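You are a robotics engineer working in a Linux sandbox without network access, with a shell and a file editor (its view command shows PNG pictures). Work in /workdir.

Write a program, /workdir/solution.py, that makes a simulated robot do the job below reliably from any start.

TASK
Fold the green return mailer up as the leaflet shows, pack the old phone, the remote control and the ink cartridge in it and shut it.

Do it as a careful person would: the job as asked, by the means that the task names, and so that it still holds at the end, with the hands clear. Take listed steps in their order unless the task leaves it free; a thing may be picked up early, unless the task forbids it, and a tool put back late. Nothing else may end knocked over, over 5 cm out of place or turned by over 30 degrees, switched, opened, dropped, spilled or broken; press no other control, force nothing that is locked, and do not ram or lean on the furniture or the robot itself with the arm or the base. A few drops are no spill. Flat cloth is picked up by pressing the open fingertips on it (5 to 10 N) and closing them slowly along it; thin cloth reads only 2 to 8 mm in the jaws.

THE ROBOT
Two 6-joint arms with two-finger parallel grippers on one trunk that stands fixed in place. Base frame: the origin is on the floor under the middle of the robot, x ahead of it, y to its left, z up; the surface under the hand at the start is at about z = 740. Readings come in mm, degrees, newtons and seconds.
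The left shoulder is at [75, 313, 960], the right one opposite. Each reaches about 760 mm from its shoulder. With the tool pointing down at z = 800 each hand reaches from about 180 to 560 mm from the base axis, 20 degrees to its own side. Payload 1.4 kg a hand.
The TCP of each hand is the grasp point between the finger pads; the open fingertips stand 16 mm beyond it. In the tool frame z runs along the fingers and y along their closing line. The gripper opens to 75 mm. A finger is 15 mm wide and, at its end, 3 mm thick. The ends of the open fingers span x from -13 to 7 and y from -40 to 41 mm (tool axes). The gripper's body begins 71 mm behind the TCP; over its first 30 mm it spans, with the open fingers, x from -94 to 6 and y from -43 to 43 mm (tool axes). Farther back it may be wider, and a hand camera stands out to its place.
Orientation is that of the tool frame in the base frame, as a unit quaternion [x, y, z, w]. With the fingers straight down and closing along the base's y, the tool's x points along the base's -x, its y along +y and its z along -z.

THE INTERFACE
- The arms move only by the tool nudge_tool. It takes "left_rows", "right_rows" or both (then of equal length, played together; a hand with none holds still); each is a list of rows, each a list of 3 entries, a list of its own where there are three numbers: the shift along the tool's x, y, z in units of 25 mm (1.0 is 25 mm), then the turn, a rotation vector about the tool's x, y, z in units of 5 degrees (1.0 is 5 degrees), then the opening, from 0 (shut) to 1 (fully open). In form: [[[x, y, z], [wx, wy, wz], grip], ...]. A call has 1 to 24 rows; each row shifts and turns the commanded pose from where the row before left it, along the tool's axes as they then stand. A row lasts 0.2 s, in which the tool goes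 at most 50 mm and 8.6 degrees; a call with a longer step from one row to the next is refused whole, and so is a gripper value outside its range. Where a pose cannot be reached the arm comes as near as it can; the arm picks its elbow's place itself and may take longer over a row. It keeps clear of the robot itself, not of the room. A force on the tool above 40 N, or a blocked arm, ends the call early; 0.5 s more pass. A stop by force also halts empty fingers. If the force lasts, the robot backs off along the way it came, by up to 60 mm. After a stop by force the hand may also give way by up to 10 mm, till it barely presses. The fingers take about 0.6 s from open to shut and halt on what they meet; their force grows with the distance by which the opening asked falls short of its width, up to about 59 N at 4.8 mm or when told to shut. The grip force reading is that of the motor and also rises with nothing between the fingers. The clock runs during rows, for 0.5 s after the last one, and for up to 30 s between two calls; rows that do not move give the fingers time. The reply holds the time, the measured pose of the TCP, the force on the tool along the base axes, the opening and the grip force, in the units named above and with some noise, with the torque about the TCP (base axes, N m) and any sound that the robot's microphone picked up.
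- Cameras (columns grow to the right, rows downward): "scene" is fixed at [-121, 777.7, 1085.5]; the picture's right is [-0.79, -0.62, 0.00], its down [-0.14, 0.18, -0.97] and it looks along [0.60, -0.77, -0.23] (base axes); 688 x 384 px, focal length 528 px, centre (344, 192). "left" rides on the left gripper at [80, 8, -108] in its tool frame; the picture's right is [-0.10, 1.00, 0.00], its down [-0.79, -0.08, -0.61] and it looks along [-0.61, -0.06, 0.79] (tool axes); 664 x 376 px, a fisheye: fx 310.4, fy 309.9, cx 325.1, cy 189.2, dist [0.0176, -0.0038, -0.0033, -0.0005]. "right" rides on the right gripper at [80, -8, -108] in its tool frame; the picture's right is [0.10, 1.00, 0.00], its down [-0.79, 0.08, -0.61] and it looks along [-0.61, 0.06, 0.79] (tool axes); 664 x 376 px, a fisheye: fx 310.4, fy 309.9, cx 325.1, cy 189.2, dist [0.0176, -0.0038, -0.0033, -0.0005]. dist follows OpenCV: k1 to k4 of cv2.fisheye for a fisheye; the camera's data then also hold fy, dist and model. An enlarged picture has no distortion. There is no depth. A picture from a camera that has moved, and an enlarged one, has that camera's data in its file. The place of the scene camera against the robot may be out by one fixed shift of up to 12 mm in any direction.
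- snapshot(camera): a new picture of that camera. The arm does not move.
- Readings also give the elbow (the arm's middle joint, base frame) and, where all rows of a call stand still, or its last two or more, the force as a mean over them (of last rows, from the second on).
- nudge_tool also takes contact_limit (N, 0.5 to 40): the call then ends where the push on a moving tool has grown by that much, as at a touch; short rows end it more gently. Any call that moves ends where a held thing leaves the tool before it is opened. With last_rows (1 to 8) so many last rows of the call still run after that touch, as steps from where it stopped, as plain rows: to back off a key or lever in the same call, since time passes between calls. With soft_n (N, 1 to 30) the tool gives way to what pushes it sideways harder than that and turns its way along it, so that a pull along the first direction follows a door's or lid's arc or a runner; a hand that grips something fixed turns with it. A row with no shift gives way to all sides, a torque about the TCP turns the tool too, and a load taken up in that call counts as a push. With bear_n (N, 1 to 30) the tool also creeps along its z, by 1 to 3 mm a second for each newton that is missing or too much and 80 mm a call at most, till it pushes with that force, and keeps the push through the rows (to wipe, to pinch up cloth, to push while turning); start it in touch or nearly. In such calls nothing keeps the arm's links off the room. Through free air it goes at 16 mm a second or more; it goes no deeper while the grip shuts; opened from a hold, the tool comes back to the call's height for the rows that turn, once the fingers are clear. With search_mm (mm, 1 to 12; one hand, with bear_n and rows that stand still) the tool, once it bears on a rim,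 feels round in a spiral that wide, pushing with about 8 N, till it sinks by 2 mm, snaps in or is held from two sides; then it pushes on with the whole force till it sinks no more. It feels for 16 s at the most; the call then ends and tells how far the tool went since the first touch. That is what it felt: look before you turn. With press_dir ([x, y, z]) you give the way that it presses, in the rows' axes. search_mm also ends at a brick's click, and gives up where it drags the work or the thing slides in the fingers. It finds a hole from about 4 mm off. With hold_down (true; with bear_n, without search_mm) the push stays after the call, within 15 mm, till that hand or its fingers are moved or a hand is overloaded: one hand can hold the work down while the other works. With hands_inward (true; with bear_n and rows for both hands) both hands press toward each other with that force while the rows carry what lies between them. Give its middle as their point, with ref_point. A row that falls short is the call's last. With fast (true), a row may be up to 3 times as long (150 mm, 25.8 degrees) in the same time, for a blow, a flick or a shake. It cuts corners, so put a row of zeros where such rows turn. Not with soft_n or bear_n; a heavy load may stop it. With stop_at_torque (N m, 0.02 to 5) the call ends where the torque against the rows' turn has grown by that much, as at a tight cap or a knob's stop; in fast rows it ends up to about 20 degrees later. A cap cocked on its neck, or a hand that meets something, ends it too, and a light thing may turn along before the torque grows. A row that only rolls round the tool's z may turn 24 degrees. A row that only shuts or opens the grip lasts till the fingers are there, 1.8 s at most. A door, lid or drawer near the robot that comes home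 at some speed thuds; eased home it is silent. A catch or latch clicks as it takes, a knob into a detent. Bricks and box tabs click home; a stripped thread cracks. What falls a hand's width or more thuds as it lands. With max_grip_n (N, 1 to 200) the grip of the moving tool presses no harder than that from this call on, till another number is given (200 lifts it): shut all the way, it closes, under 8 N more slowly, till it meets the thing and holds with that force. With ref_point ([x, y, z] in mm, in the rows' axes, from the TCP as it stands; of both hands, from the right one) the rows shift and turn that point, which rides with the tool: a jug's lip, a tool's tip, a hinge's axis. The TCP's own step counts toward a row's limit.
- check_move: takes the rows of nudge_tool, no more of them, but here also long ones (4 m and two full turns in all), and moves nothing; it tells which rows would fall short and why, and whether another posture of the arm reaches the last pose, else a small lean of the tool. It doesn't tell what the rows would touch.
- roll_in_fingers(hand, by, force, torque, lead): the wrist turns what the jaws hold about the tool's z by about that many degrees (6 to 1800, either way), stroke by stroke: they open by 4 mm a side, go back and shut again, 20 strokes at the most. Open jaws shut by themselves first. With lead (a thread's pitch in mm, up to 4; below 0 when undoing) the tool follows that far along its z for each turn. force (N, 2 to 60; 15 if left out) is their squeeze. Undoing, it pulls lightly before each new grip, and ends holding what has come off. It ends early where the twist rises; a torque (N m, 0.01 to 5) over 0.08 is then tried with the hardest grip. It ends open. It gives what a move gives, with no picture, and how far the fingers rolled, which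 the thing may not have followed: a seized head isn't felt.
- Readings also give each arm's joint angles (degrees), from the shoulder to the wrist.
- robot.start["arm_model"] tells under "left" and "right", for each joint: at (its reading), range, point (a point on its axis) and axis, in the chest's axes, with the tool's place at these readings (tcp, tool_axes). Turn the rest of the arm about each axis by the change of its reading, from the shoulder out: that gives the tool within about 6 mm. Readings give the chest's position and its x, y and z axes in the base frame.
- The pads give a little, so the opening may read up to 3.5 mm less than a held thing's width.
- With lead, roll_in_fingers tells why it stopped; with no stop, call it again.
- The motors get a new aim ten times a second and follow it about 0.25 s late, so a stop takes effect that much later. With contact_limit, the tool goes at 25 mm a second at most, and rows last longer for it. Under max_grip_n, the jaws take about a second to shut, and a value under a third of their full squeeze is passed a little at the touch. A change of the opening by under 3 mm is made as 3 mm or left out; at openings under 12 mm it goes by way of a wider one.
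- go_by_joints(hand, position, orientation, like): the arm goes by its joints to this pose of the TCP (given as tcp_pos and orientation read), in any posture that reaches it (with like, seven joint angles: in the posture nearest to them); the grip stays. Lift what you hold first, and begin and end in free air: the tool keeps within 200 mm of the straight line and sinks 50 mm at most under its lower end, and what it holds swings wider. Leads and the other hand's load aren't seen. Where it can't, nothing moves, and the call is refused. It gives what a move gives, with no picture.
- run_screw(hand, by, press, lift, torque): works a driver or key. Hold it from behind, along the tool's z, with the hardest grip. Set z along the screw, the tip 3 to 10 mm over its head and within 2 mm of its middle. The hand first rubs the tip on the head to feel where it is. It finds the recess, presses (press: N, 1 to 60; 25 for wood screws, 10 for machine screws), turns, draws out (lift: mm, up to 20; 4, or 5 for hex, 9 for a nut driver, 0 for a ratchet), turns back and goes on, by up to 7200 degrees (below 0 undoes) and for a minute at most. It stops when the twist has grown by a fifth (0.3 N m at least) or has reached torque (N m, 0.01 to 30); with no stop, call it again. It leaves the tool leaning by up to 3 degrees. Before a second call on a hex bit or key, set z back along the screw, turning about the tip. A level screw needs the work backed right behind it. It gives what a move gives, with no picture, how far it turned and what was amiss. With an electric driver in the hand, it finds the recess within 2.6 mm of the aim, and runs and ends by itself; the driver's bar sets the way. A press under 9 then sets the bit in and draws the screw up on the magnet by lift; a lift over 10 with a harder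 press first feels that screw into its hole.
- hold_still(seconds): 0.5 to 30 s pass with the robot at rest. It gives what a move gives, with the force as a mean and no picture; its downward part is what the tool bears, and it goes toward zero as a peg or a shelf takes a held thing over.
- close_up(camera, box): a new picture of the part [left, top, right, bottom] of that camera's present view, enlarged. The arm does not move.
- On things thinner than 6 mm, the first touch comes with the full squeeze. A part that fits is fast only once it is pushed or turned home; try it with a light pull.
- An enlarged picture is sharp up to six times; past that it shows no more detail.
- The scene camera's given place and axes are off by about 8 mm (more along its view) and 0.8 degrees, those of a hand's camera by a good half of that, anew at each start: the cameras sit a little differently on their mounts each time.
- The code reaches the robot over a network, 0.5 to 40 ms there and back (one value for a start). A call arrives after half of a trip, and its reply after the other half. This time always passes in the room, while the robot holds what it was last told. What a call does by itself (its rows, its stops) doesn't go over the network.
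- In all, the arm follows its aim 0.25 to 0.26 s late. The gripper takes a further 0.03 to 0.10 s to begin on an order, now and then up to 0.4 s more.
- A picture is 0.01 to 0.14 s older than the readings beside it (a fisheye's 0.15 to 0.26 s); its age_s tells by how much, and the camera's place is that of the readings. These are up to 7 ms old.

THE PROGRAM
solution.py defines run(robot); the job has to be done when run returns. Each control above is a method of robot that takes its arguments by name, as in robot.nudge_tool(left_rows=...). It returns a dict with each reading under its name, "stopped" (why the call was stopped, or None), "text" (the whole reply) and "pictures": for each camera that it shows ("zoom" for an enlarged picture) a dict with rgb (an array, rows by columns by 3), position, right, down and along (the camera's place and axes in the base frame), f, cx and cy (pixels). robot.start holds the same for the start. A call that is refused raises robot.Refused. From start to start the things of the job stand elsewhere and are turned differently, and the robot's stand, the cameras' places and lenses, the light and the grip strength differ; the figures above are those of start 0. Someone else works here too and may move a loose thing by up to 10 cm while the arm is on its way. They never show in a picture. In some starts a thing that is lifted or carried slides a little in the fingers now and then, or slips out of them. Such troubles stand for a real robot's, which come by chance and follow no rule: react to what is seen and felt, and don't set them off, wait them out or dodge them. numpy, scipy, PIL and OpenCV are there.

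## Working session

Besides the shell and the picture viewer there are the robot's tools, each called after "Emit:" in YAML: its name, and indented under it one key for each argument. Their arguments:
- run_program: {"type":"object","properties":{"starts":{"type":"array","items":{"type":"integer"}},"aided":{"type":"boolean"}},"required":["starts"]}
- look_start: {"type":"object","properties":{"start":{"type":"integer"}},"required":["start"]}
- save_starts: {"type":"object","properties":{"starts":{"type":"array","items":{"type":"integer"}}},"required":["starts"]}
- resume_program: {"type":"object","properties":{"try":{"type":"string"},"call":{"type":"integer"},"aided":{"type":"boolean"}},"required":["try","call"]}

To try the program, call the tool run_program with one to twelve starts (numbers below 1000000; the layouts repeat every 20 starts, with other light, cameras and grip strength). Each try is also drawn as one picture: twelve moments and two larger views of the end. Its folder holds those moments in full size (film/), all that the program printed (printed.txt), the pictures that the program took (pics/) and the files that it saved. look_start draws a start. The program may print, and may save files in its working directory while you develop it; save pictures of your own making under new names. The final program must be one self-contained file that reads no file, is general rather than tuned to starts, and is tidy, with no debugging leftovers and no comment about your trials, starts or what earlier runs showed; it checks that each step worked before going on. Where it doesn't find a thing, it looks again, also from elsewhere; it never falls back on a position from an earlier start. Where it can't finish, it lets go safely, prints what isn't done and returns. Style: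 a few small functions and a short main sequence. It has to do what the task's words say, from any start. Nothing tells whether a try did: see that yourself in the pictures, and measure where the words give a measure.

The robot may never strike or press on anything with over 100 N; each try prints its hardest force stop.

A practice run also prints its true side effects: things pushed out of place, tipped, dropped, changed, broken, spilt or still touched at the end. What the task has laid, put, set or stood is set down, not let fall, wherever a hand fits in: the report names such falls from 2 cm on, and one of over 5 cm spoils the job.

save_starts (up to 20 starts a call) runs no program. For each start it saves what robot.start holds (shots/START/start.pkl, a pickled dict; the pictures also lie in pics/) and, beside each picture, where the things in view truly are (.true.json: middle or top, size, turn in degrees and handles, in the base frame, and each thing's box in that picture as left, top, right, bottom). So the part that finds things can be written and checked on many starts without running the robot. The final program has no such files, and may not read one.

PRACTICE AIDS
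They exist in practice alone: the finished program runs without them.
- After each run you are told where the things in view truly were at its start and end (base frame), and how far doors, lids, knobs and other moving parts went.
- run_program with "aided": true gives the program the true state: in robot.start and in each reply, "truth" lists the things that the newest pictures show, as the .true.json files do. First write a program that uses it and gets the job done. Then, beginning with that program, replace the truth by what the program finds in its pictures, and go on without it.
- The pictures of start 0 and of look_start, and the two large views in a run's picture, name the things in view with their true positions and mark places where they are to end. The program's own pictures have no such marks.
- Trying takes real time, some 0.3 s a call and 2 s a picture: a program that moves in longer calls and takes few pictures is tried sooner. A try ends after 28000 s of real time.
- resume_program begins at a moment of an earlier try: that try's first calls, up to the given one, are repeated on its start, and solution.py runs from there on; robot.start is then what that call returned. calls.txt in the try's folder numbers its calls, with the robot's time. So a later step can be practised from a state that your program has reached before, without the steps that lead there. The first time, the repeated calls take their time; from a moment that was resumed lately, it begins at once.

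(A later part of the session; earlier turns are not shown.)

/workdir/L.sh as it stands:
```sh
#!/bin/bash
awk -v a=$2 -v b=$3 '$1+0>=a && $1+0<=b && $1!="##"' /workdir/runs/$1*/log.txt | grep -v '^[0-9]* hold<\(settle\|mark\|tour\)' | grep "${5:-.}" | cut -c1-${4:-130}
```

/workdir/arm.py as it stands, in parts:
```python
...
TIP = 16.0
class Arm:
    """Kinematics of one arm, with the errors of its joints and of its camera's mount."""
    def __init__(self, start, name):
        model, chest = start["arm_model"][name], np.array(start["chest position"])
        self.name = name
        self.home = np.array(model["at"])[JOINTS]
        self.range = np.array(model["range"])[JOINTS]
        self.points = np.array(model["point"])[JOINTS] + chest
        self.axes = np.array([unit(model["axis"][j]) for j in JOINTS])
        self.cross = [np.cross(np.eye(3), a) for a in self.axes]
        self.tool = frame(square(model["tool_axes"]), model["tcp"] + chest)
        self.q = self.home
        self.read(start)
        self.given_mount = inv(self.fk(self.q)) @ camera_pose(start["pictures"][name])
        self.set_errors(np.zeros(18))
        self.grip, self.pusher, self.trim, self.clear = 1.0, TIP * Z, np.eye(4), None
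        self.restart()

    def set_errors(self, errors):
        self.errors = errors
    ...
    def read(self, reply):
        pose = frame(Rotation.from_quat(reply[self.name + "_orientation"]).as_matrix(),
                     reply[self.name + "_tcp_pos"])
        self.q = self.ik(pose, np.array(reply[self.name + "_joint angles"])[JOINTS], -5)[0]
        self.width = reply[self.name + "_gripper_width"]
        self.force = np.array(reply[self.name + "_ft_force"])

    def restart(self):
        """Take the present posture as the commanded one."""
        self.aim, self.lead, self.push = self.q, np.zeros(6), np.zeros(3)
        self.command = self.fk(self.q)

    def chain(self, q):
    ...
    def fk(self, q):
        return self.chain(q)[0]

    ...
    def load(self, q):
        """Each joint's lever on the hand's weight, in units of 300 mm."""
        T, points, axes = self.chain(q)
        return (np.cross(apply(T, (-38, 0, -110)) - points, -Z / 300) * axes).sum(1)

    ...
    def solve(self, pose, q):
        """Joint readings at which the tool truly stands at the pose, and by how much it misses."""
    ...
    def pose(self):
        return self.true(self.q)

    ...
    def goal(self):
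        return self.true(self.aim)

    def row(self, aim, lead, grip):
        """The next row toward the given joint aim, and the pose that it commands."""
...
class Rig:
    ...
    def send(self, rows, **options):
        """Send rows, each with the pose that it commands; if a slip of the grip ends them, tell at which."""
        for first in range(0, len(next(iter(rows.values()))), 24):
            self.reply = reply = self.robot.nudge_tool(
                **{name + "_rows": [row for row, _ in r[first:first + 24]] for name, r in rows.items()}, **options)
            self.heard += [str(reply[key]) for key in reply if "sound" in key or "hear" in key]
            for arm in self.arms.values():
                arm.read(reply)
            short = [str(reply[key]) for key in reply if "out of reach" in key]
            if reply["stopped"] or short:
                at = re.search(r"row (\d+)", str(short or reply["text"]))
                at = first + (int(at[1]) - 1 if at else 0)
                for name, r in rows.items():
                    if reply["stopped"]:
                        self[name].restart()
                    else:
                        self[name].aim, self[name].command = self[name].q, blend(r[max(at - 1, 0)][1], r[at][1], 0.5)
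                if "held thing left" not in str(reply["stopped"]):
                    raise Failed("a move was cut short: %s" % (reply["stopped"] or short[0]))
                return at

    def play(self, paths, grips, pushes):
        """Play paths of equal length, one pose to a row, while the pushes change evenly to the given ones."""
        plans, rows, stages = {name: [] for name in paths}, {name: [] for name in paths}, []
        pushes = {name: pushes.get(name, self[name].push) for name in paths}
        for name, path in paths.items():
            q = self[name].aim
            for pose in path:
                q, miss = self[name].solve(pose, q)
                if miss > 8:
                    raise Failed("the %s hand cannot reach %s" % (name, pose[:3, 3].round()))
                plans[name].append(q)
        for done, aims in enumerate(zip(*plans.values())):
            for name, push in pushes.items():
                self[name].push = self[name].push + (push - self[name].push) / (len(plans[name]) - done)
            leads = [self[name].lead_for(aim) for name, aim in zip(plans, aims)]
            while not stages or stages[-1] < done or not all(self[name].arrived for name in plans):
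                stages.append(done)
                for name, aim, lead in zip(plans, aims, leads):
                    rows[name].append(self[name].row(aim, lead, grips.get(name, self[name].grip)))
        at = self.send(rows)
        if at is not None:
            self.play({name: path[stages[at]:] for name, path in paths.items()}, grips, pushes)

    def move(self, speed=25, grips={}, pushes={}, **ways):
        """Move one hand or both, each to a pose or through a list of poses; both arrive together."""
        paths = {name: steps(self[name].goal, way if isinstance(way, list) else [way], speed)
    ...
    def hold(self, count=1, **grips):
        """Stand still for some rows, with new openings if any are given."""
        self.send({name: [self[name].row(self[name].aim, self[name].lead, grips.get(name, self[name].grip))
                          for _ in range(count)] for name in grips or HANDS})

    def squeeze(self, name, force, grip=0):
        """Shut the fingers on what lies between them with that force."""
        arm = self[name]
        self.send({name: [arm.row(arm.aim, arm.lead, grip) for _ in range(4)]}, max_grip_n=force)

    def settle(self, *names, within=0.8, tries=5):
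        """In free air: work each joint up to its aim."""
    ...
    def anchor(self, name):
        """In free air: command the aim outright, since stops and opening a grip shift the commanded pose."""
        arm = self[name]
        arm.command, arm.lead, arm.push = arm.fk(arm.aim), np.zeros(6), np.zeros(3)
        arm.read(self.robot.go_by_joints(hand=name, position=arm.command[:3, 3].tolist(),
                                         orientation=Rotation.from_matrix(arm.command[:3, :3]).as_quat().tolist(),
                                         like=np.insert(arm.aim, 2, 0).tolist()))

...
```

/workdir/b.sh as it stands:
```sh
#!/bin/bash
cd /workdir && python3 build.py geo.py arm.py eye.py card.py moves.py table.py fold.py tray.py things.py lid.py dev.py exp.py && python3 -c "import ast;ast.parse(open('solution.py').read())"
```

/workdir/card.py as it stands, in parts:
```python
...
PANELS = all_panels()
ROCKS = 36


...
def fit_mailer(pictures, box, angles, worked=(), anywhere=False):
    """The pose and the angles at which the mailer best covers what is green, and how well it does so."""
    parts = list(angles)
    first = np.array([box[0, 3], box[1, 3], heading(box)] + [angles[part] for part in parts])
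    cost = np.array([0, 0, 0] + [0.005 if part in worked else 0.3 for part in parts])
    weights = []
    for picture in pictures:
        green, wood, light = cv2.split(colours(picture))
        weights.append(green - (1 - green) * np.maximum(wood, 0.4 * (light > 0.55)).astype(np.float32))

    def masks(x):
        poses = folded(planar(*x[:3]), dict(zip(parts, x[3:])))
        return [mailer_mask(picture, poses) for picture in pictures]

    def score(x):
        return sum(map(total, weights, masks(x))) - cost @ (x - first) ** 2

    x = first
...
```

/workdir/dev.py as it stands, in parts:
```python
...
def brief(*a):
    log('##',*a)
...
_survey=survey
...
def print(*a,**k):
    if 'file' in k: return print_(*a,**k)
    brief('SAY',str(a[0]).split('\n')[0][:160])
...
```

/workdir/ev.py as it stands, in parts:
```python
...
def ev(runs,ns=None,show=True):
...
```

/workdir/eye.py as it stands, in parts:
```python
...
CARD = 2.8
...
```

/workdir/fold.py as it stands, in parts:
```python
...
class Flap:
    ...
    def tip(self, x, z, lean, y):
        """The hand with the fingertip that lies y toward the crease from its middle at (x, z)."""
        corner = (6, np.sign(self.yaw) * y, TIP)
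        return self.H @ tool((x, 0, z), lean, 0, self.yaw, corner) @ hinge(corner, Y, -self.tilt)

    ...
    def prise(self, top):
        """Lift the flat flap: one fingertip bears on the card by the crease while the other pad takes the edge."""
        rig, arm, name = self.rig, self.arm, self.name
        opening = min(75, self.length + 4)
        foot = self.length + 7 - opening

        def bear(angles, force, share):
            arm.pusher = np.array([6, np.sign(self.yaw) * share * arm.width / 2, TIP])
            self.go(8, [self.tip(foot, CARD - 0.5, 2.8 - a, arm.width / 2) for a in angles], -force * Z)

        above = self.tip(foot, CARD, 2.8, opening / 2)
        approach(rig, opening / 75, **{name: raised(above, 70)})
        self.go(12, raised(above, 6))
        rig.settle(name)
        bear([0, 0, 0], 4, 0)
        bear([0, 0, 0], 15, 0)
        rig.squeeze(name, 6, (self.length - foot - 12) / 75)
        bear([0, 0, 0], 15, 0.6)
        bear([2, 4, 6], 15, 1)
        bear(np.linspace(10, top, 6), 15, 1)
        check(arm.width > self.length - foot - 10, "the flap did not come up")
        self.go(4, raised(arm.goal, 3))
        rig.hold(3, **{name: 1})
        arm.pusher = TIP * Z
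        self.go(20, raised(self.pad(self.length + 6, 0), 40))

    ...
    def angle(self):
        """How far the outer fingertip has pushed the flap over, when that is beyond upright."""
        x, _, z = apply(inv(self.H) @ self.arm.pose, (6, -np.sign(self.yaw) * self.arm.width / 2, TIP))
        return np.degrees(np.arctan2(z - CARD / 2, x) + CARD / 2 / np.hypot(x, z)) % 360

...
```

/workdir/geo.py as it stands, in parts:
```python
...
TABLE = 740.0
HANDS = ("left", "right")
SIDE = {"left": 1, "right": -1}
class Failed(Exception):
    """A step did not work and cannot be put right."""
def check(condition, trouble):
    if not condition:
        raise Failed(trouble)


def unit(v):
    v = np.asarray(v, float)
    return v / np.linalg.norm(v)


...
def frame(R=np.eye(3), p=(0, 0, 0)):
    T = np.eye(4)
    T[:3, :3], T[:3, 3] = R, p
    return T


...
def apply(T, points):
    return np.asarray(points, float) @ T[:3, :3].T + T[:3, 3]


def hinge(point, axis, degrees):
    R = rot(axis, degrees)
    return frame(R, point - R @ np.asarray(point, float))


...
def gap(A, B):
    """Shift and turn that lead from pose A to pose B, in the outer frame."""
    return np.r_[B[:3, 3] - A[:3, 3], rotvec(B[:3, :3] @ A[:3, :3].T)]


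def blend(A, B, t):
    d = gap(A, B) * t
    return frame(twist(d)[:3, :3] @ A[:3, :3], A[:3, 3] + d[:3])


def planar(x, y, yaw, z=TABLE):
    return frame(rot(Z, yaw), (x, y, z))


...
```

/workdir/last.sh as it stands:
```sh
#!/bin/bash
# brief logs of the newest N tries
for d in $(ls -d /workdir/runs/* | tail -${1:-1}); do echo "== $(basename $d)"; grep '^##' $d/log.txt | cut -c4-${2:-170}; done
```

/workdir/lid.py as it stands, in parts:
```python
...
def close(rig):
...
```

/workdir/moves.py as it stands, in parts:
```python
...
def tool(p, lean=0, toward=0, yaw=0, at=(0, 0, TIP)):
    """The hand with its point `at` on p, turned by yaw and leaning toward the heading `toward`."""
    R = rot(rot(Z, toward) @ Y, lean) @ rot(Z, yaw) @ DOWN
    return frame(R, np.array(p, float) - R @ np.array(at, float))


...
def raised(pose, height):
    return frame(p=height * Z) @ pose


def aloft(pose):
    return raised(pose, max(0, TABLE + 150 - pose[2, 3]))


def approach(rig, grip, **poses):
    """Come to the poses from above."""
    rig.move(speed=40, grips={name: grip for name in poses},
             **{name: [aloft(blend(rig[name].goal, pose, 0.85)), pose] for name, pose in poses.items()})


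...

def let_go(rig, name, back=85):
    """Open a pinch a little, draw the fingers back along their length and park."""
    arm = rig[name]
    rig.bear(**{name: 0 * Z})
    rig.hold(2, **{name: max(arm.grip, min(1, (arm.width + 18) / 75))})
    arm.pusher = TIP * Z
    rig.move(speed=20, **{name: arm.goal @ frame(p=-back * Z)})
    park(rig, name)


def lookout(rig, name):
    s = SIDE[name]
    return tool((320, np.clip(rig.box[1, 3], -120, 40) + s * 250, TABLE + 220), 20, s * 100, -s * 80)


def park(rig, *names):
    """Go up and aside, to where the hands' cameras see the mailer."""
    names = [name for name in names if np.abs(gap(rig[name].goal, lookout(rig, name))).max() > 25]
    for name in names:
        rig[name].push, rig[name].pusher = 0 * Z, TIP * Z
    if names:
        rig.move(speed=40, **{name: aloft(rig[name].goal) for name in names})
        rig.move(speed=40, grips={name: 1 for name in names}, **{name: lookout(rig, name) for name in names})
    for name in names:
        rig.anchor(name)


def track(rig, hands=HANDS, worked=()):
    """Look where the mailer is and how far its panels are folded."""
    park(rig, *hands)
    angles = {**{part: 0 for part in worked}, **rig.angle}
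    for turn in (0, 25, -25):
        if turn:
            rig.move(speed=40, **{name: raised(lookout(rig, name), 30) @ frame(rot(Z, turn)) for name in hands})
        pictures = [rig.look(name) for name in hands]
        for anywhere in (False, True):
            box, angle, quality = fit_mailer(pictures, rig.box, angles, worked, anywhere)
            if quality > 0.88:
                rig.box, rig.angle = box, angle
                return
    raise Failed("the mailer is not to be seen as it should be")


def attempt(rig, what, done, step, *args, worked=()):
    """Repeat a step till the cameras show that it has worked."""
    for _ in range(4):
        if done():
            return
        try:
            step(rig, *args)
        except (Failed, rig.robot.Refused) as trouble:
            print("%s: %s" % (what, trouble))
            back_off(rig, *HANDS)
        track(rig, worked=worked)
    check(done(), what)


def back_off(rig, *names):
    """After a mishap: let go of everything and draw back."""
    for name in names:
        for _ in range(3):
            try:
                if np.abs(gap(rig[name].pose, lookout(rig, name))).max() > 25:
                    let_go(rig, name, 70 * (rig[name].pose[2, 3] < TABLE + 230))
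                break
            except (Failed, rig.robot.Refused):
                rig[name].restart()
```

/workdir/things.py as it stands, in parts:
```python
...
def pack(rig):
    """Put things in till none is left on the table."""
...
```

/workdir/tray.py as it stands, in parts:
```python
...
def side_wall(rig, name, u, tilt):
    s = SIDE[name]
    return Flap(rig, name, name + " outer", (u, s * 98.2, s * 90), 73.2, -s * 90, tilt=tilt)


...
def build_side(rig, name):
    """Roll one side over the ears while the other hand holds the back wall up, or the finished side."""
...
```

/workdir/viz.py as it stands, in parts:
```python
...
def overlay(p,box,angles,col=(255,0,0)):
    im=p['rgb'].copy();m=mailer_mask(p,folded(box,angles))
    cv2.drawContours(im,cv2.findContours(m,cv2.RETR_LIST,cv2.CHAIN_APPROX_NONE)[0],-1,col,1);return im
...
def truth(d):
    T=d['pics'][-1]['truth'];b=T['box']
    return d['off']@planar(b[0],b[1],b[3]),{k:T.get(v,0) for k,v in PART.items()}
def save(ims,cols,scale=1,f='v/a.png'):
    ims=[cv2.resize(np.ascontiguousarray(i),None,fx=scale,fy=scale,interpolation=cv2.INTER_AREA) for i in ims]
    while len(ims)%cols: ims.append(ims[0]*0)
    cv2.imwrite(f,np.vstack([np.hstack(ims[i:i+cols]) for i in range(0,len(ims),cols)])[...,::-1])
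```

```bash
cd /workdir && python3 - <<'E'
import re
s=open('arm.py').read()
old=s[s.index("            short = [str(reply[key])"):s.index("    def play(")]
new='''            short = [str(reply[key]) for key in reply if "out of reach" in key]
            if reply["stopped"] or short:
                at = re.search(r"row (\\d+)", str(short or reply["text"]))
                at = first + (int(at[1]) - 1 if at else 0)
                for name, arm in self.arms.items():
                    if reply["stopped"]:
                        arm.command = arm.fk(arm.q)
                    elif name in rows:
                        arm.command = blend(rows[name][max(at - 1, 0)][1], rows[name][at][1], 0.5)
                if "held thing left" in str(reply["stopped"]):
                    return at
                for name in rows:
                    self[name].relax()
                raise Failed("a move was cut short: %s" % (reply["stopped"] or short[0]))

'''
s=s.replace(old,new)
s=s.replace('''        self.restart()

    def set_errors''','''        self.relax()
        self.command = self.fk(self.q)

    def set_errors''')
s=s.replace('''    def restart(self):
        """Take the present posture as the commanded one."""
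        self.aim, self.lead, self.push = self.q, np.zeros(6), np.zeros(3)
        self.command = self.fk(self.q)
''','''    def relax(self):
        """Aim at the present posture, without any push."""
        self.aim, self.lead, self.push = self.q, np.zeros(6), np.zeros(3)
''')
s=s.replace('''        if at is not None:
            self.play(''','''        if at is not None:
            for name, plan in plans.items():
                self[name].aim = plan[stages[at]]
            self.hold(1)
            self.play(''')
s=s.replace('''        self.send({name: [self[name].row(self[name].aim, self[name].lead, grips.get(name, self[name].grip))
                          for _ in range(count)] for name in grips or HANDS})
''','''        if self.send({name: [arm.row(arm.aim, arm.lead, grips.get(name, arm.grip)) for _ in range(count)]
                      for name, arm in self.arms.items()}) is not None:
            self.hold(count)
''')
open('arm.py','w').write(s)

s=open('moves.py').read()
old=s[s.index("def let_go("):s.index("def lookout(")]
new='''def let_go(rig, name, back=85, wider=18):
    """Open a pinch, draw the fingers back along their length, but hardly toward the trunk, and park."""
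    arm = rig[name]
    arm.relax()
    rig.hold(2)
    rig.hold(3, **{name: max(arm.grip, min(1, (arm.width + wider) / 75))})
    arm.relax()
    arm.pusher, away = TIP * Z, -arm.goal[:3, 2]
    away[0] = max(away[0], np.interp(arm.goal[0, 3], (330, 400), (0, -0.6)))
    rig.move(speed=20, **{name: frame(p=back * unit(away)) @ arm.goal})
    park(rig, name)


'''
s=s.replace(old,new)
old=s[s.index("def park("):s.index("def track(")]
new='''def park(rig, *names):
    """Go up and aside, to where the hands' cameras see the mailer."""
    names = [name for name in names if np.abs(gap(rig[name].goal, lookout(rig, name))).max() > 25]
    for name in names:
        rig[name].push, rig[name].pusher = 0 * Z, TIP * Z
    try:
        if names:
            rig.move(speed=40, **{name: aloft(rig[name].goal) for name in names})
            rig.move(speed=40, grips={name: 1 for name in names}, **{name: lookout(rig, name) for name in names})
    except Failed:
        for name in names:
            rig[name].aim = rig[name].solve(lookout(rig, name), rig[name].home)[0]
    for name in names:
        rig.anchor(name)


'''
s=s.replace(old,new)
old=s[s.index("def back_off("):]
new='''def back_off(rig, *names):
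    """After a mishap: let go of everything and draw back."""
    for name in names:
        arm = rig[name]
        for _ in range(3):
            try:
                if np.abs(gap(arm.pose, lookout(rig, name))).max() > 25:
                    let_go(rig, name, 70 * (arm.pose[2, 3] < TABLE + 230), 75)
                break
            except (Failed, rig.robot.Refused):
                arm.aim = arm.solve(frame(p=(15, 0, 20)) @ arm.pose, arm.q)[0]
                rig.anchor(name)
'''
s=s.replace(old,new)
s=s.replace("            back_off(rig, *HANDS)\n        track(rig, worked=worked)","            back_off(rig, *sorted(HANDS, key=lambda name: name not in args[:1]))\n        track(rig, worked=worked)")
s=s.replace("key=lambda name: name not in args[:1]","key=lambda name: name not in what")
open('moves.py','w').write(s)

s=open('fold.py').read()
old=s[s.index("        opening = min(75, self.length + 4)"):s.index("        self.go(4, raised(arm.goal, 3))")]
new='''        opening = min(75, self.length + 4)
        foot = self.length + 6 - opening

        def bear(angles, force, share):
            arm.pusher = np.array([6, np.sign(self.yaw) * share * arm.width / 2, TIP])
            self.go(8, [self.tip(foot, CARD - 0.5, 2.8 - a, arm.width / 2) for a in angles], -force * Z)

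        above = self.tip(foot, CARD, 2.8, opening / 2)
        approach(rig, opening / 75, **{name: raised(above, 70)})
        self.go(12, raised(above, 6))
        rig.settle(name)
        bear([0, 0, 0], 4, 0)
        bear([0, 0, 0], 15, 0)
        rig.squeeze(name, 20, (opening - 12) / 75)
        foot += 4
        bear([0, 0, 0], 15, 0.7)
        rig.squeeze(name, 9, (opening - 22) / 75)
        bear([2, 4, 6], 15, 1)
        bear(np.linspace(10, top, 6), 15, 1)
        check(arm.width > opening - 19, "the flap did not come up")
'''
s=s.replace(old,new)
open('fold.py','w').write(s)
E
grep -n "restart" *.py | grep -v "^solution" | head
cat > exp.py <<'E'
def ped(rig):
    arm=rig['left'];o=''
    for lean in (2.8,):
      for z in (3,40,70,150):
        o+=' z%d:'%z
        for y in (0,50,90,130,170):
            rows=[];c=arm.command
            P=[planar(0,0,180)@tool((-x,-y,z),lean,0,90,(6,-37.5,TIP)) for x in range(250,150,-5)]
            for p in [aloft(P[0])]+P:
                d=gap(c,p);b=c[:3,:3].T;rows.append([(b@d[:3]/25).tolist(),(b@d[3:]/5).tolist(),1.0]);c=p
            r=rig.robot.check_move(left_rows=rows)
            m=re.findall(r'row (\d+)',r['text'])
            if y==0 and z==3: brief(r['text'][:300].replace('\n',' '))
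            o+=' %s'%(250-5*(int(m[0])-2) if m else '-')
    brief('ped',o)
def latch(rig, name):
    flap, arm = side_wall(rig, name, 10, 35), rig[name]
    s=SIDE[name]
    rig.move(speed=5, **{name: flap.tip(1.4, 16, 0, -5)})
    rig.squeeze(name, 4)
    arm.pusher, rig.heard = np.array([6, 0, -66]), []
    P=flap.tip(1.4, 8, 0, -5)
    def go(tag,force,inward=0,way=None):
        rig.move(speed=3, pushes={name: rig.box[:3, :3] @ (0.1*force, -s*inward, -force)}, **{name: way or [P] * 3})
        rig.hold(1);brief(tag,'rt %.1f ro %.1f ri %.1f F %.1f B %.1f'%tuple(rig.truth[k] for k in('rt','ro','ri','F','B')),arm.force,arm.width,rig.heard)
    go('8',8);go('16',16);go('22',22)
    rig.hold(20);go('22 wait',22)
    go('in5',22,5);go('in0',22,0)
    go('dither u',22,0,[frame(p=rig.box[:3,0]*d)@P for d in (10,-10,10,0)])
    go('dither tilt',22,0,[P@hinge((6,0,-66),Y,d) for d in (5,-5,5,0)])
    rig.hold(4,**{name:12/75});go('open',22)
    rig.squeeze(name,2);go('sq2',22)
    go('in5 26',26,5);go('in5 29',29,5);go('in5 32',32,5)
    rig.move(speed=3, pushes={name: 0 * Z}, **{name: [flap.tip(1.4, 16, 0, -5)] * 3})
    check("click" in str(rig.heard), "the tabs did not click")
    rig.angle.update({name + " outer": 90, name + " top": 80, name + " inner": 100, "front": 88, "back": 88})
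    rig.latched.add(name)
    let_go(rig, name)
def trial(rig):
    ped(rig)
    build_side(rig,'right');track(rig)
    pack(rig)
    close(rig)
E
./b.sh
```

```text
dry.py:15:            a.q=a.solve(lookout(s,h),a.home)[0];a.restart()
dry.py:23:    def anchor(s,h): s[h].restart()
```

Emit:
resume_program:
  try: "073_start25"
  call: 502
  aided: true

```text
start 25: the program ran to its end; ended at 1352 s after 436 calls; force stops 0; side effects: none; picture: runs/074_start25/film.png
truly, at the start (base frame, mm): green return mailer middle [303.0, 58.0, 741.0], turned -92.0 degrees; old phone middle [527.0, -242.0, 748.0], turned -64.0 degrees; green return mailer inside top [307.0, 57.0, 743.0], turned -92.0 degrees; remote control middle [517.0, 308.0, 748.0], turned -3.0 degrees; ink cartridge middle [599.0, 212.0, 748.0], turned -90.0 degrees; green return mailer right outer wall middle [298.0, -77.0, 741.0], turned to -0.0 degrees (shut 90.0, open 0.0); green return mailer right wall top middle [297.0, -117.0, 741.0], turned to 0.0 degrees (shut 90.0, open 0.0); green return mailer right back ear middle [390.0, -66.0, 741.0], turned to 0.0 degrees (shut 90.0, open 0.0); green return mailer right inner wall middle [295.0, -156.0, 741.0], turned to 0.0 degrees (shut 90.0, open 0.0); green return mailer right front ear middle [207.0, -59.0, 741.0], turned to -0.0 degrees (shut 90.0, open 0.0); green return mailer back wall middle [397.0, 54.0, 741.0], turned to -0.0 degrees (shut 90.0, open 0.0); green return mailer right lid wing middle [483.0, -63.0, 741.0], turned to 0.0 degrees (shut 90.0, open 0.0); green return mailer left wall top middle [310.0, 232.0, 741.0], turned to 0.0 degrees (shut 90.0, open 0.0); green return mailer front wall middle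 [211.0, 61.0, 741.0], turned to -0.0 degrees (shut 90.0, open 0.0); green return mailer left inner wall middle [311.0, 271.0, 741.0], turned to 0.0 degrees (shut 90.0, open 0.0); green return mailer left outer wall middle [308.0, 192.0, 741.0], turned to -0.0 degrees (shut 90.0, open 0.0)
truly, at the end (base frame, mm): green return mailer left wall top middle [355.0, 62.0, 815.0], turned to 78.1 degrees (shut 90.0, open 0.0); green return mailer right wall top middle [370.0, -128.0, 815.0], turned to 89.7 degrees (shut 90.0, open 0.0); green return mailer left outer wall middle [354.0, 65.0, 778.0], turned to 89.7 degrees (shut 90.0, open 0.0); green return mailer left inner wall middle [355.0, 58.0, 780.0], turned to 101.3 degrees (shut 90.0, open 0.0); green return mailer right outer wall middle [371.0, -131.0, 778.0], turned to 89.6 degrees (shut 90.0, open 0.0); green return mailer right inner wall middle [370.0, -124.0, 779.0], turned to 89.7 degrees (shut 90.0, open 0.0); green return mailer lid middle [363.0, -33.0, 812.0], turned to 91.4 degrees (shut 90.0, open 0.0); green return mailer front wall middle [306.0, -38.0, 778.0], turned to 89.3 degrees (shut 90.0, open 0.0)
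truly, parts that move: green return mailer right outer wall turns from 90 (shut) to 0 (open) degrees: -0 at the start, -0.1 to 90.4 on the way, 89.6 at the end; green return mailer right wall top turns from 90 (shut) to 0 (open) degrees: 0 at the start, -1.2 to 91.7 on the way, 89.7 at the end; green return mailer right back ear turns from 90 (shut) to 0 (open) degrees: 0 at the start, -0.1 to 153.5 on the way, 89.5 at the end; green return mailer right inner wall turns from 90 (shut) to 0 (open) degrees: 0 at the start, -0.1 to 138.6 on the way, 89.7 at the end; green return mailer right front ear turns from 90 (shut) to 0 (open) degrees: -0 at the start, -5.8 to 150.3 on the way, 89.5 at the end; green return mailer back wall turns from 90 (shut) to 0 (open) degrees: -0 at the start, -0.1 to 91.1 on the way, 91 at the end; green return mailer right lid wing turns from 90 (shut) to 0 (open) degrees: 0 at the start, 0 to 154.7 on the way, 92.4 at the end; green return mailer left wall top turns from 90 (shut) to 0 (open) degrees: 0 at the start, -0.5 to 81.4 on the way, 78.1 at the end
```

```bash
cd /workdir && ./last.sh 1 330
```

```text
== 074_start25
left hand would fall short: row 14, 15, 16, 17, 18, 19, 20, 21 (row 14: the arm would meet the robot's body; short by 4.0 mm and 0.0 degrees; no clear posture reaches the last pose from here)
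ped  z3: 190 190 190 190 190 z40: 190 190 190 190 190 z70: 180 180 180 180 180 z150: - - - - -
755 build_side [374 22 -6] e-0.4,5.0,-0.0 q0.91 ro=21/24 ri=35/32 lo=96/90
! roll<build_side ['stopped in row 7 (right hand): the held thing left the tool; the commanded pose is now the']
! hold<roll ['stopped in row 4 (right hand): the held thing left the tool; the commanded pose is now the']
8 rt 69.4 ro 90.0 ri 110.6 F 88.1 B 89.9 [-5.2 -0.9 18.7] 9.3 []
16 rt 80.2 ro 89.8 ri 100.0 F 88.1 B 89.9 [-5.6  0.3 26.6] 9.3 ['click, click']
22 rt 81.8 ro 89.7 ri 98.5 F 88.1 B 89.9 [-5.6  1.2 28.1] 9.3 ['click, click']
22 wait rt 88.5 ro 89.7 ri 91.8 F 88.1 B 89.9 [-5.6  1.  29.8] 9.3 ['click, click']
in5 rt 91.2 ro 89.7 ri 89.2 F 88.1 B 89.9 [-6.1 -4.4 30.2] 9.3 ['click, click']
in0 rt 91.2 ro 89.7 ri 89.2 F 88.1 B 89.9 [-5.1  0.2 27.1] 9.3 ['click, click']
dither u rt 91.4 ro 89.7 ri 88.9 F 88.1 B 89.9 [ 0.3  2.1 21.2] 9.3 ['click, click']
dither tilt rt 91.4 ro 89.6 ri 88.9 F 88.1 B 89.9 [ 2.6  4.9 21.4] 9.3 ['click, click']
open rt 91.3 ro 89.6 ri 88.2 F 88.1 B 89.9 [-1.6  2.5 22.1] 12.2 ['click, click']
sq2 rt 91.7 ro 90.2 ri 88.7 F 88.1 B 89.9 [-0.5  1.4 22.3] 9.3 ['click, click']
in5 26 rt 91.7 ro 90.2 ri 88.7 F 88.1 B 89.9 [-2.3 -1.8 23.6] 9.3 ['click, click']
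in5 29 rt 91.7 ro 90.2 ri 88.7 F 88.1 B 89.9 [-0.6 -0.2 27.8] 9.3 ['click, click']
in5 32 rt 91.7 ro 90.2 ri 88.7 F 88.1 B 89.9 [-0.9 -2.  28.9] 9.3 ['click, click']
841  [381 22 -6] e1.5,1.1,-0.0 q0.95 ri=100/89 rt=80/90
things 6  cart[594 208] e3,3,-2 phon[522 -248] e10,-1,3 cont[515 306] e4,4,1
things 1  phon[514 -252] e2,-5,-1 cart[724 116] e132,-89,81
things 1  phon[314 -224] e2,-1,-0
917 pack [380 22 -5] e1.5,1.1,0.5 q0.94 ri=100/89 rt=80/90
things 6  cart[594 208] e3,3,-2 cont[514 306] e2,4,1
things 1  cont[511 306] e-0,4,1 cart[592 210] e0,4,-3
things 1  cont[314 266] e1,-0,1 cart[580 234] e-12,29,-82 cont[446 408] e134,141,-79
999 pack [380 22 -5] e1.5,1.6,0.5 q0.92 ri=100/89 rt=80/90
things 6  cart[594 208] e3,3,-2
things 1  cart[600 204] e8,-1,0 cart[756 114] e164,-92,-4
things 1  cart[304 268] e0,2,1 cart[446 412] e142,146,11
1076 pack [380 23 -5] e1.5,2.1,0.5 q0.91 ri=100/89 rt=80/90
things 6 
1112 place_tray<close [369 -35 0] e3.2,-0.1,-0.0 q0.92 ri=100/89 rt=80/90
1169 close [377 -35 -1] e4.2,0.1,-0.0 q0.92 lw=85/91 ri=100/89 rt=80/90
1229 close [383 -36 -1] e3.2,-0.8,-0.0 q0.92 rw=90/93 lw=78/91 ri=100/89 rt=80/90
1279 close [381 -34 -3] e3.1,-1.4,-0.0 q0.92 Lid=-0/2 Tuck=66/65 lw=79/91 ri=100/89 rt=80/90
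1300 place_tray<close [367 -38 0] e4.2,-1.1,-0.0 q0.93 lw=80/91 ri=100/90 rt=80/90
1349 close [353 -36 4] e2.2,-0.3,-0.0 q0.92 Lid=92/91 Tuck=84/88 lw=80/90 ri=100/90 rt=80/90
END {'ro': 90, 'rt': 90, 'rbe': 90, 'ri': 90, 'rfe': 90, 'B': 91, 'rw': 92, 'lt': 78, 'F': 89, 'li': 101, 'lo': 90, 'lbe': 90, 'lfe': 90, 'lw': 90, 'Lid': 91, 'Tuck': 88}
```

View /workdir/runs/074_start25/film.png

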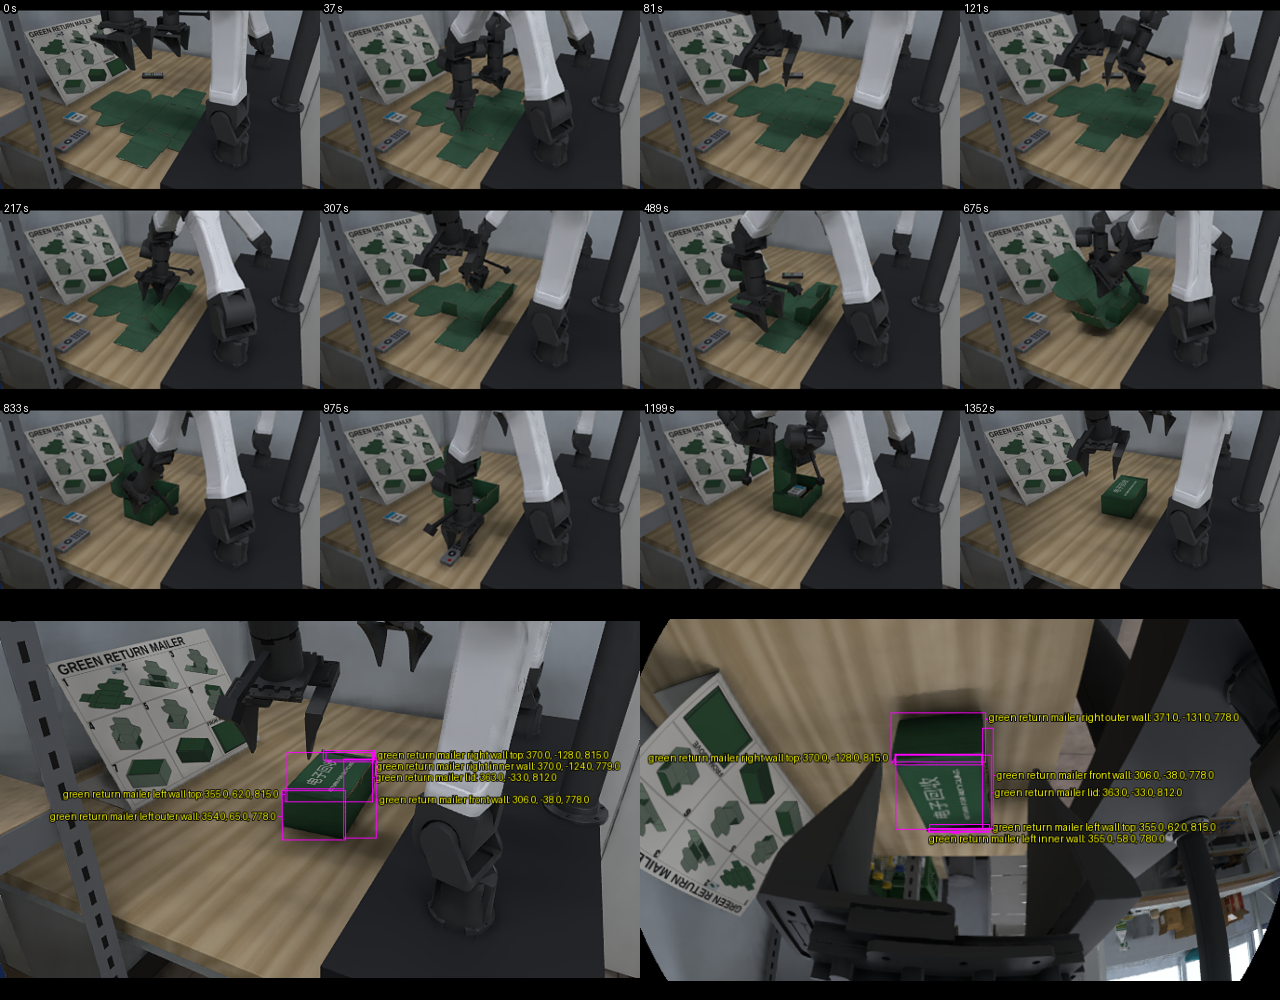

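```bash
cd /workdir; ./L.sh 074 772 790 110; ./L.sh 074 841 925 120 | grep -v 'search_table\|park'
```

```text
772 hold<roll L[12 94 28] o[1 2 -2] w9.0 R[3 -74 58] o[2 -1 1] w54.7 
773 roll<build_side R[2 -73 58] o[2 0 1] w54.7 
774 roll<build_side R[1 -75 45] o[1 1 1] w46.7 ri=123
775 roll<build_side R[1 -81 33] o[0 -1 0] w36.8 ri=139
776 roll<build_side R[1 -85 27] o[0 0 7] w27.5 rt=23 ri=135
777 roll<build_side R[2 -86 27] o[2 6 5] w27.2 
779 hold<roll L[13 95 29] o[2 3 -1] w9.0 R[2 -93 26] o[1 -1 3] w12.2 rt=53 ri=122
781 hold<hold L[12 94 28] o[0 2 -2] w9.0 R[1 -91 26] o[0 1 3] w12.2 
782 latch<build_side R[4 -92 18] o[-10 2 -1] w12.5 
784 squeeze<latch R[4 -93 18] o[-10 1 -1] w9.6 rt=58
785 latch<build_side R[5 -96 14] o[-10 -1 3] w9.3 f[-5 -1 19] rt=65 ri=115
786 hold<latch L[12 94 28] o[1 2 -2] w9.0 R[5 -96 14] o[-10 -1 3] w9.3 f[-5 -1 19] rt=69 ri=111
787 latch<build_side R[4 -96 12] o[-10 -1 1] w9.3 f[-6 1 26] rt=77 ri=103
788 hold<latch L[12 94 27] o[1 2 -2] w9.0 R[4 -96 12] o[-10 -1 1] w9.3 f[-6 0 27] rt=80 ri=100 click, click
789 latch<build_side R[2 -98 7] o[-13 -3 -4] w9.3 f[-6 2 29] 
790 hold<latch L[12 94 27] o[1 2 -2] w9.0 R[2 -97 8] o[-12 -3 -4] w9.3 f[-6 1 28] rt=82
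861 approach<hover R[164 -256 70] o[-4 -2 -7] w74.9 
861 hold<hover L[-88 242 219] o[-1 0 -1] w74.9 R[168 -254 74] o[0 -1 -3] w74.9 
869 hold<tow L[-88 242 219] o[-1 0 -1] w74.9 R[171 -255 75] o[3 -2 -2] w0.0 
871 set_down<tow R[157 -261 22] o[-3 -2 -1] w0.0 
873 settle<set_down R[159 -260 21] o[-2 -1 -3] w0.0 
874 settle<set_down R[159 -259 21] o[-2 -1 -2] w0.0 
875 set_down<tow R[160 -259 17] o[-1 0 0] w0.0 
876 set_down<tow R[160 -259 16] o[-1 0 -1] w0.0 
877 set_down<tow R[160 -259 16] o[-1 0 -1] w0.0 
882 tow<fetch R[-44 -253 17] o[-8 -3 1] w0.0 phon=[326 -221 748 20 0]
882 hold<tow L[-88 242 219] o[-1 0 -1] w74.9 R[-44 -253 17] o[-8 -3 1] w0.0 
884 lift<tow R[-33 -248 74] o[3 2 -2] w0.0 
885 approach<hover R[-46 -252 63] o[-10 -2 0] w74.6 
886 hold<hover L[-88 242 219] o[-1 0 -1] w74.9 R[-40 -250 59] o[-4 0 -4] w74.6 
888 pick<fetch R[-50 -254 32] o[-8 -2 -1] w74.6 
890 settle<pick R[-44 -252 31] o[-2 -1 -2] w74.6 
891 settle<pick R[-43 -252 32] o[-1 -1 -1] w74.6 
892 pick<fetch R[-45 -254 2] o[-3 -2 -1] w74.6 
895 squeeze<pick R[-45 -253 1] o[-3 -2 -2] w43.5 
896 pick<fetch R[-39 -251 21] o[3 0 -2] w43.5 phon=[332 -220 767 20 1]
898 lay_in<fetch R[-29 -239 21] o[-9 -4 -4] w43.5 phon=[338 -207 762 83 15]
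902 lay_in<fetch R[6 -6 95] o[-2 2 -5] w43.5 phon=[396 21 836 85 17]
904 settle<lay_in R[9 -8 102] o[1 0 2] w43.5 phon=[397 21 842 85 17]
906 lay_in<fetch R[14 -12 18] o[-2 -4 -4] w43.5 phon=[402 16 760 85 17]
908 settle<lay_in R[15 -9 21] o[-1 -1 -1] w43.5 phon=[403 18 761 85 17]
909 lay_in<fetch R[15 -9 15] o[-1 -1 4] w43.5 phon=[404 19 757 85 17]
911 hold<lay_in L[-88 243 219] o[-1 0 -1] w74.9 R[16 -9 12] o[0 -1 1] w52.5 phon=[404 19 751 85 0]
913 lay_in<fetch R[3 -8 107] o[-1 0 -3] w52.5 
915 lay_in<fetch R[-12 -202 130] o[-2 -2 0] w52.5 
```

```bash
cd /workdir && ./L.sh 073_start32 33 82 130 'drag' | cut -d' ' -f1,3- | sed 's/ w0.0//g'; python3 - <<'E'
import pickle,glob,numpy as np
from table import *
import __main__
for f in sorted(glob.glob('runs/07[23]*/d0[34]_survey.pkl')):
    d=pickle.load(open(f,'rb'));o=f[5:16]
    for h in HANDS:
        a=Arm.__new__(Arm);a.__dict__.update(d['arms'][h]);s=SIDE[h]
        P=planar(340,0,0)@planar(-56.5,s*45,180,0)@tool((79.2,0,0),2.8,0,s*90,(6,-s*37.5,TIP))
        q,m=a.solve(P,a.aim);C=a.fk(q)
        o+='  %s tip %.1f body %.1f'%(h,*(apply(C,[(6,-s*37.5,TIP),(0,-s*48,-90)])[:,0]-apply(P,[(6,-s*37.5,TIP),(0,-s*48,-90)])[:,0]))
    print(o)
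E
```

```text
48 L[95 119 4] o[-17 9 1] R[100 -187 4] o[-14 3 1] box=[308 -22 742 0 0]
49 L[96 118 4] o[-17 8 1] R[101 -187 4] o[-13 3 2] 
50 L[110 113 4] o[-14 8 1] R[111 -191 4] o[-13 1 2] box=[319 -27 742 -1 0]
51 L[110 113 4] o[-14 8 1] R[111 -191 4] o[-13 1 2] 
52 L[110 112 4] o[-16 9 1] R[111 -191 4] o[-15 0 2] 
53 L[110 112 4] o[-16 9 1] R[111 -192 4] o[-15 0 1] 
54 L[112 112 4] o[-15 10 1] R[113 -192 4] o[-15 -1 2] box=[321 -28 742 -1 0]
55 L[111 110 5] o[-2 -1 2] R[112 -190 5] o[-2 2 2] 
57 L[114 110 60] o[1 -1 -2] R[113 -190 62] o[-1 2 -1] 
72 L[30 149 4] o[-10 5 1] R[31 -154 4] o[-8 2 2] box=[325 -30 742 -1 0]
73 L[30 149 4] o[-10 4 1] R[32 -154 4] o[-7 2 2] 
74 L[32 148 4] o[-14 7 1] R[33 -154 4] o[-11 3 1] box=[327 -30 742 -1 0]
75 L[32 148 4] o[-14 7 1] R[33 -154 4] o[-11 3 1] 
76 L[35 147 4] o[-16 8 1] R[36 -156 4] o[-12 3 2] box=[330 -31 742 -1 0]
77 L[35 147 4] o[-16 8 1] R[36 -156 4] o[-12 3 1] 
78 L[38 146 4] o[-17 10 1] R[38 -156 5] o[-12 3 2] box=[332 -32 742 0 0]
79 L[36 144 5] o[-2 -2 2] R[37 -154 5] o[-2 2 2] 
81 L[40 144 60] o[1 -2 -3] R[40 -154 60] o[1 2 -3] 
072_start25  left tip 7.1 body 3.4  right tip 3.8 body 3.1Traceback (most recent call last):
  File "<stdin>", line 7, in <module>
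KeyError: 'arms'
```

```bash
cd /workdir && python3 - <<'E'
import pickle,glob,numpy as np
from table import *
for f in sorted(glob.glob('runs/07[23]*/ck_s[34]*.pkl')):
    d,arms=pickle.load(open(f,'rb'));o=f[5:16]
    for h in HANDS:
        a=Arm.__new__(Arm);a.__dict__.update(arms[h]);s=SIDE[h]
        P=planar(340,0,0)@planar(-56.5,s*45,180,0)@tool((79.2,0,0),2.8,0,s*90,(6,-s*37.5,TIP))
        q,m=a.solve(P,a.aim);C=a.fk(q)
        o+='  %s tip %.1f body %.1f'%(h,*(apply(C,[(6,-s*37.5,TIP),(0,-s*48,-90)])[:,0]-apply(P,[(6,-s*37.5,TIP),(0,-s*48,-90)])[:,0]))
    print(o)
E
grep -c . runs/074*/calls.txt; grep -n "check_move" runs/074*/calls.txt | head -3 | cut -c1-200; sed -n 1,3p runs/074*/log.txt | cut -c1-100; grep -n "ped\|plan" runs/073_start32/log.txt | head -3; ./L.sh 073_start32 140 152 140
```

```text
072_start25  left tip 7.1 body 3.4  right tip 3.8 body 3.1
073_start25  left tip 6.8 body 3.1  right tip 3.9 body 3.2
073_start32  left tip -2.2 body -4.6  right tip 1.2 body 1.6
073_start36  left tip -5.7 body -8.4  right tip 7.7 body 8.8
938
503:503 744.5 s check_move
504:504 744.5 s check_move
505:505 744.5 s check_move
restored /workdir/runs/073_start25/ck_t15_744.5.pkl 1.1000000000000512
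## left hand would fall short: row 14, 15, 16, 17, 18, 19, 20, 21 (row 14: the arm would meet the ro
## ped  z3: 190 190 190 190 190 z40: 190 190 190 190 190 z70: 180 180 180 180 180 z150: - - - - -
22:## plan [340. -32.] edge 340
144 approach<prise R[-104 -44 72] o[-5 -5 1] w75.0 
145 prise<start R[-104 -43 58] o[0 0 0] w75.0 
146 let_go<back_off R[-103 -43 57] o[0 0 0] w75.0 
147 let_go<back_off R[-103 -43 57] o[0 0 0] w75.0 
148 hold<let_go R[-104 -43 57] o[0 0 0] w75.0 
149 let_go<back_off R[-108 -40 120] o[-2 2 -8] w75.0 
150 park<let_go R[-110 -44 126] o[-3 -1 -8] w75.0 
152 park<let_go R[-13 -255 219] o[1 -5 0] w75.0 
```

```bash
cd /workdir && cat viz.py ev.py | head -70; ls runs/074*/ | tr '\n' ' '
```

```text
from table import *
import pickle,glob
def load(run,n): return pickle.load(open(glob.glob('runs/%s*/d%02d_*.pkl'%(run,n))[0],'rb'))
def overlay(p,box,angles,col=(255,0,0)):
    im=p['rgb'].copy();m=mailer_mask(p,folded(box,angles))
    cv2.drawContours(im,cv2.findContours(m,cv2.RETR_LIST,cv2.CHAIN_APPROX_NONE)[0],-1,col,1);return im
PART={'front':'F','back':'B','lid':'Lid','tuck':'Tuck'}
for h in HANDS:
    for p_,k in(('front ear','fe'),('back ear','be'),('outer','o'),('top','t'),('inner','i'),('wing','w')): PART[h+' '+p_]=h[0]+k
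def truth(d):
    T=d['pics'][-1]['truth'];b=T['box']
    return d['off']@planar(b[0],b[1],b[3]),{k:T.get(v,0) for k,v in PART.items()}
def save(ims,cols,scale=1,f='v/a.png'):
    ims=[cv2.resize(np.ascontiguousarray(i),None,fx=scale,fy=scale,interpolation=cv2.INTER_AREA) for i in ims]
    while len(ims)%cols: ims.append(ims[0]*0)
    cv2.imwrite(f,np.vstack([np.hstack(ims[i:i+cols]) for i in range(0,len(ims),cols)])[...,::-1])
from viz import *
import card,time
def ev(runs,ns=None,show=True):
    E=[]
    for f in sorted(sum([glob.glob('runs/%s*/d*_track.pkl'%r) for r in runs],[])):
        n=int(f.split('/d')[-1][:2]);d=pickle.load(open(f,'rb'))
        if ns and n not in ns: continue
        B,A=truth(d);box,ang=d['before'];w=d['worked']
        a0={**{k:0 for k in w},**{k:A[k] for k in ang if k not in w}}
        t=time.time();b,a,q=fit_mailer(d['pics'][-len({p['hand'] for p in d['pics']}):],box,a0,w);e=gap(B,b)[[0,1,5]];E.append(e)
        if show: print(f.split('/')[1][-7:],n,len(d['pics']),'e%.1f,%.1f,%.1f q%.2f'%(*e,q),' '.join('%s=%.0f/%.0f'%(PART[k],a[k],A[k]) for k in a if k in w or abs(a[k]-A[k])>2.5),'%.1fs'%(time.time()-t))
    print('rms',np.sqrt((np.array(E)**2).mean(0)).round(2))
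calls.txt ck_t17_843.5.pkl ck_t21_919.2.pkl ck_t25_1000.8.pkl ck_t29_1078.0.pkl ck_t31_1113.8.pkl ck_t32_1171.0.pkl ck_t33_1231.0.pkl ck_t34_1281.7.pkl ck_t35_1302.1.pkl ck_t36_1351.6.pkl d16_track.pkl d17_track.pkl d18_things.pkl d19_things.pkl d20_things.pkl d21_track.pkl d22_things.pkl d23_things.pkl d24_things.pkl d25_track.pkl d26_things.pkl d27_things.pkl d28_things.pkl d29_track.pkl d30_things.pkl d31_track.pkl d32_track.pkl d33_track.pkl d34_track.pkl d35_track.pkl d36_track.pkl film film.png log.txt pics printed.txt solution.py 
```

```bash
cd /workdir && python3 - <<'E'
from viz import *
ims=[]
for n in (31,34,36):
    d=load('074',n);B,A=truth(d)
    for p in d['pics'][-2:]: ims.append(overlay(p,B,A)[20:300,140:520])
save(ims[0::2]+ims[1::2],3,1.0)
E
```

```text
(no output)
```

View /workdir/v/a.png

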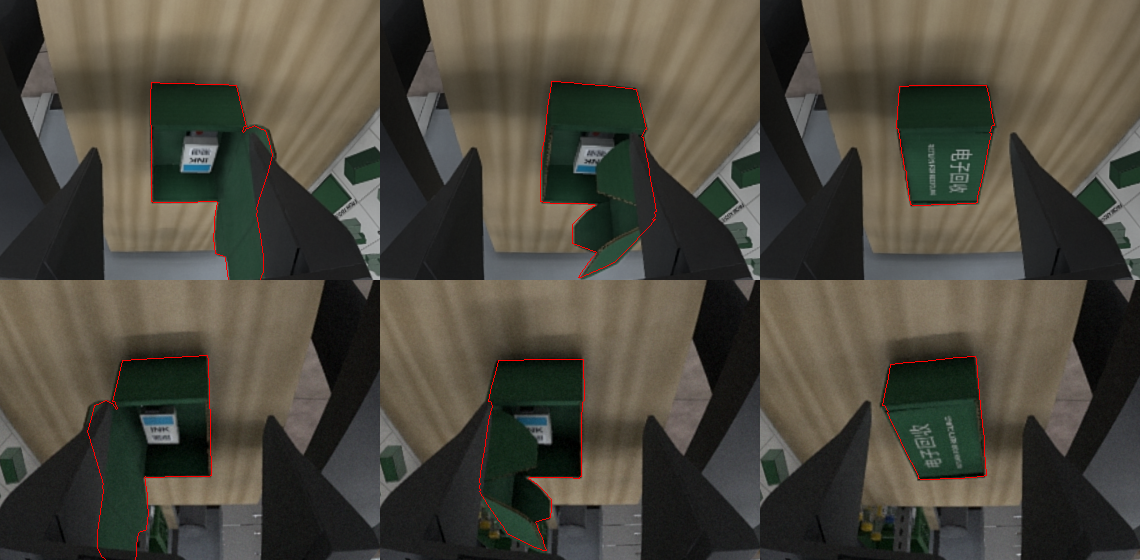

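```bash
cd /workdir && cp card.py /tmp/card0.py && python3 - <<'E'
s=open('card.py').read()
s=s.replace('''        weights.append(green - (1 - green) * np.maximum(wood, 0.4 * (light > 0.55)).astype(np.float32))
''','''        weight = green - (1 - green) * np.maximum(wood, 0.4 * (light > 0.55)).astype(np.float32)
        shade = cv2.dilate(green * np.clip(DK[0] - DK[1] * light, 0, 1), np.ones((3, 3)))
        weights.append(weight + shade * (1 - weight))
''').replace("ROCKS = 36","ROCKS = 36\nDK=[0,0]")
open('card.py','w').write(s)
E
python3 - <<'E'
from ev import *
for dk in ([0,0],[1.2,2.5],[1.6,3],[1,0]):
    card.DK[:]=dk;print(dk);ev(['074'],show=dk in([1.6,3],));ev(['073_start25'],ns=[5,7,9,12,13,14,15],show=False)
E
```

```text
[0, 0]
rms [2.76 1.14 0.26]
rms [1.04 1.47 0.63]
[1.2, 2.5]
rms [2.45 0.93 0.3 ]
rms [1.02 1.44 0.65]
[1.6, 3]
start25 16 1 e0.1,-0.5,-0.0 q0.91 ro=24/24 ri=33/32 0.3s
start25 17 2 e1.5,1.6,-0.0 q0.95  0.3s
start25 21 2 e1.5,1.6,0.5 q0.94  0.4s
start25 25 2 e1.5,1.1,0.5 q0.93  0.3s
start25 29 2 e1.5,1.1,0.5 q0.92  0.3s
start25 31 2 e3.2,-0.1,-0.0 q0.92  0.3s
start25 32 2 e4.2,0.1,0.5 q0.92 lw=84/91 0.5s
start25 33 2 e1.2,-0.8,-0.0 q0.92 rw=90/93 lw=84/91 0.4s
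start25 34 2 e2.1,-0.9,-0.0 q0.93 Lid=0/2 Tuck=66/65 0.6s
start25 35 2 e2.2,-0.6,0.5 q0.94 Lid=-2/0 lw=86/91 0.5s
start25 36 2 e2.7,-0.3,-0.0 q0.93 Lid=110/91 Tuck=62/88 1.0s
rms [2.21 0.93 0.33]
rms [2.38 1.27 0.6 ]
[1, 0]
rms [2.7  0.99 0.21]
rms [1.22 1.21 0.46]
```

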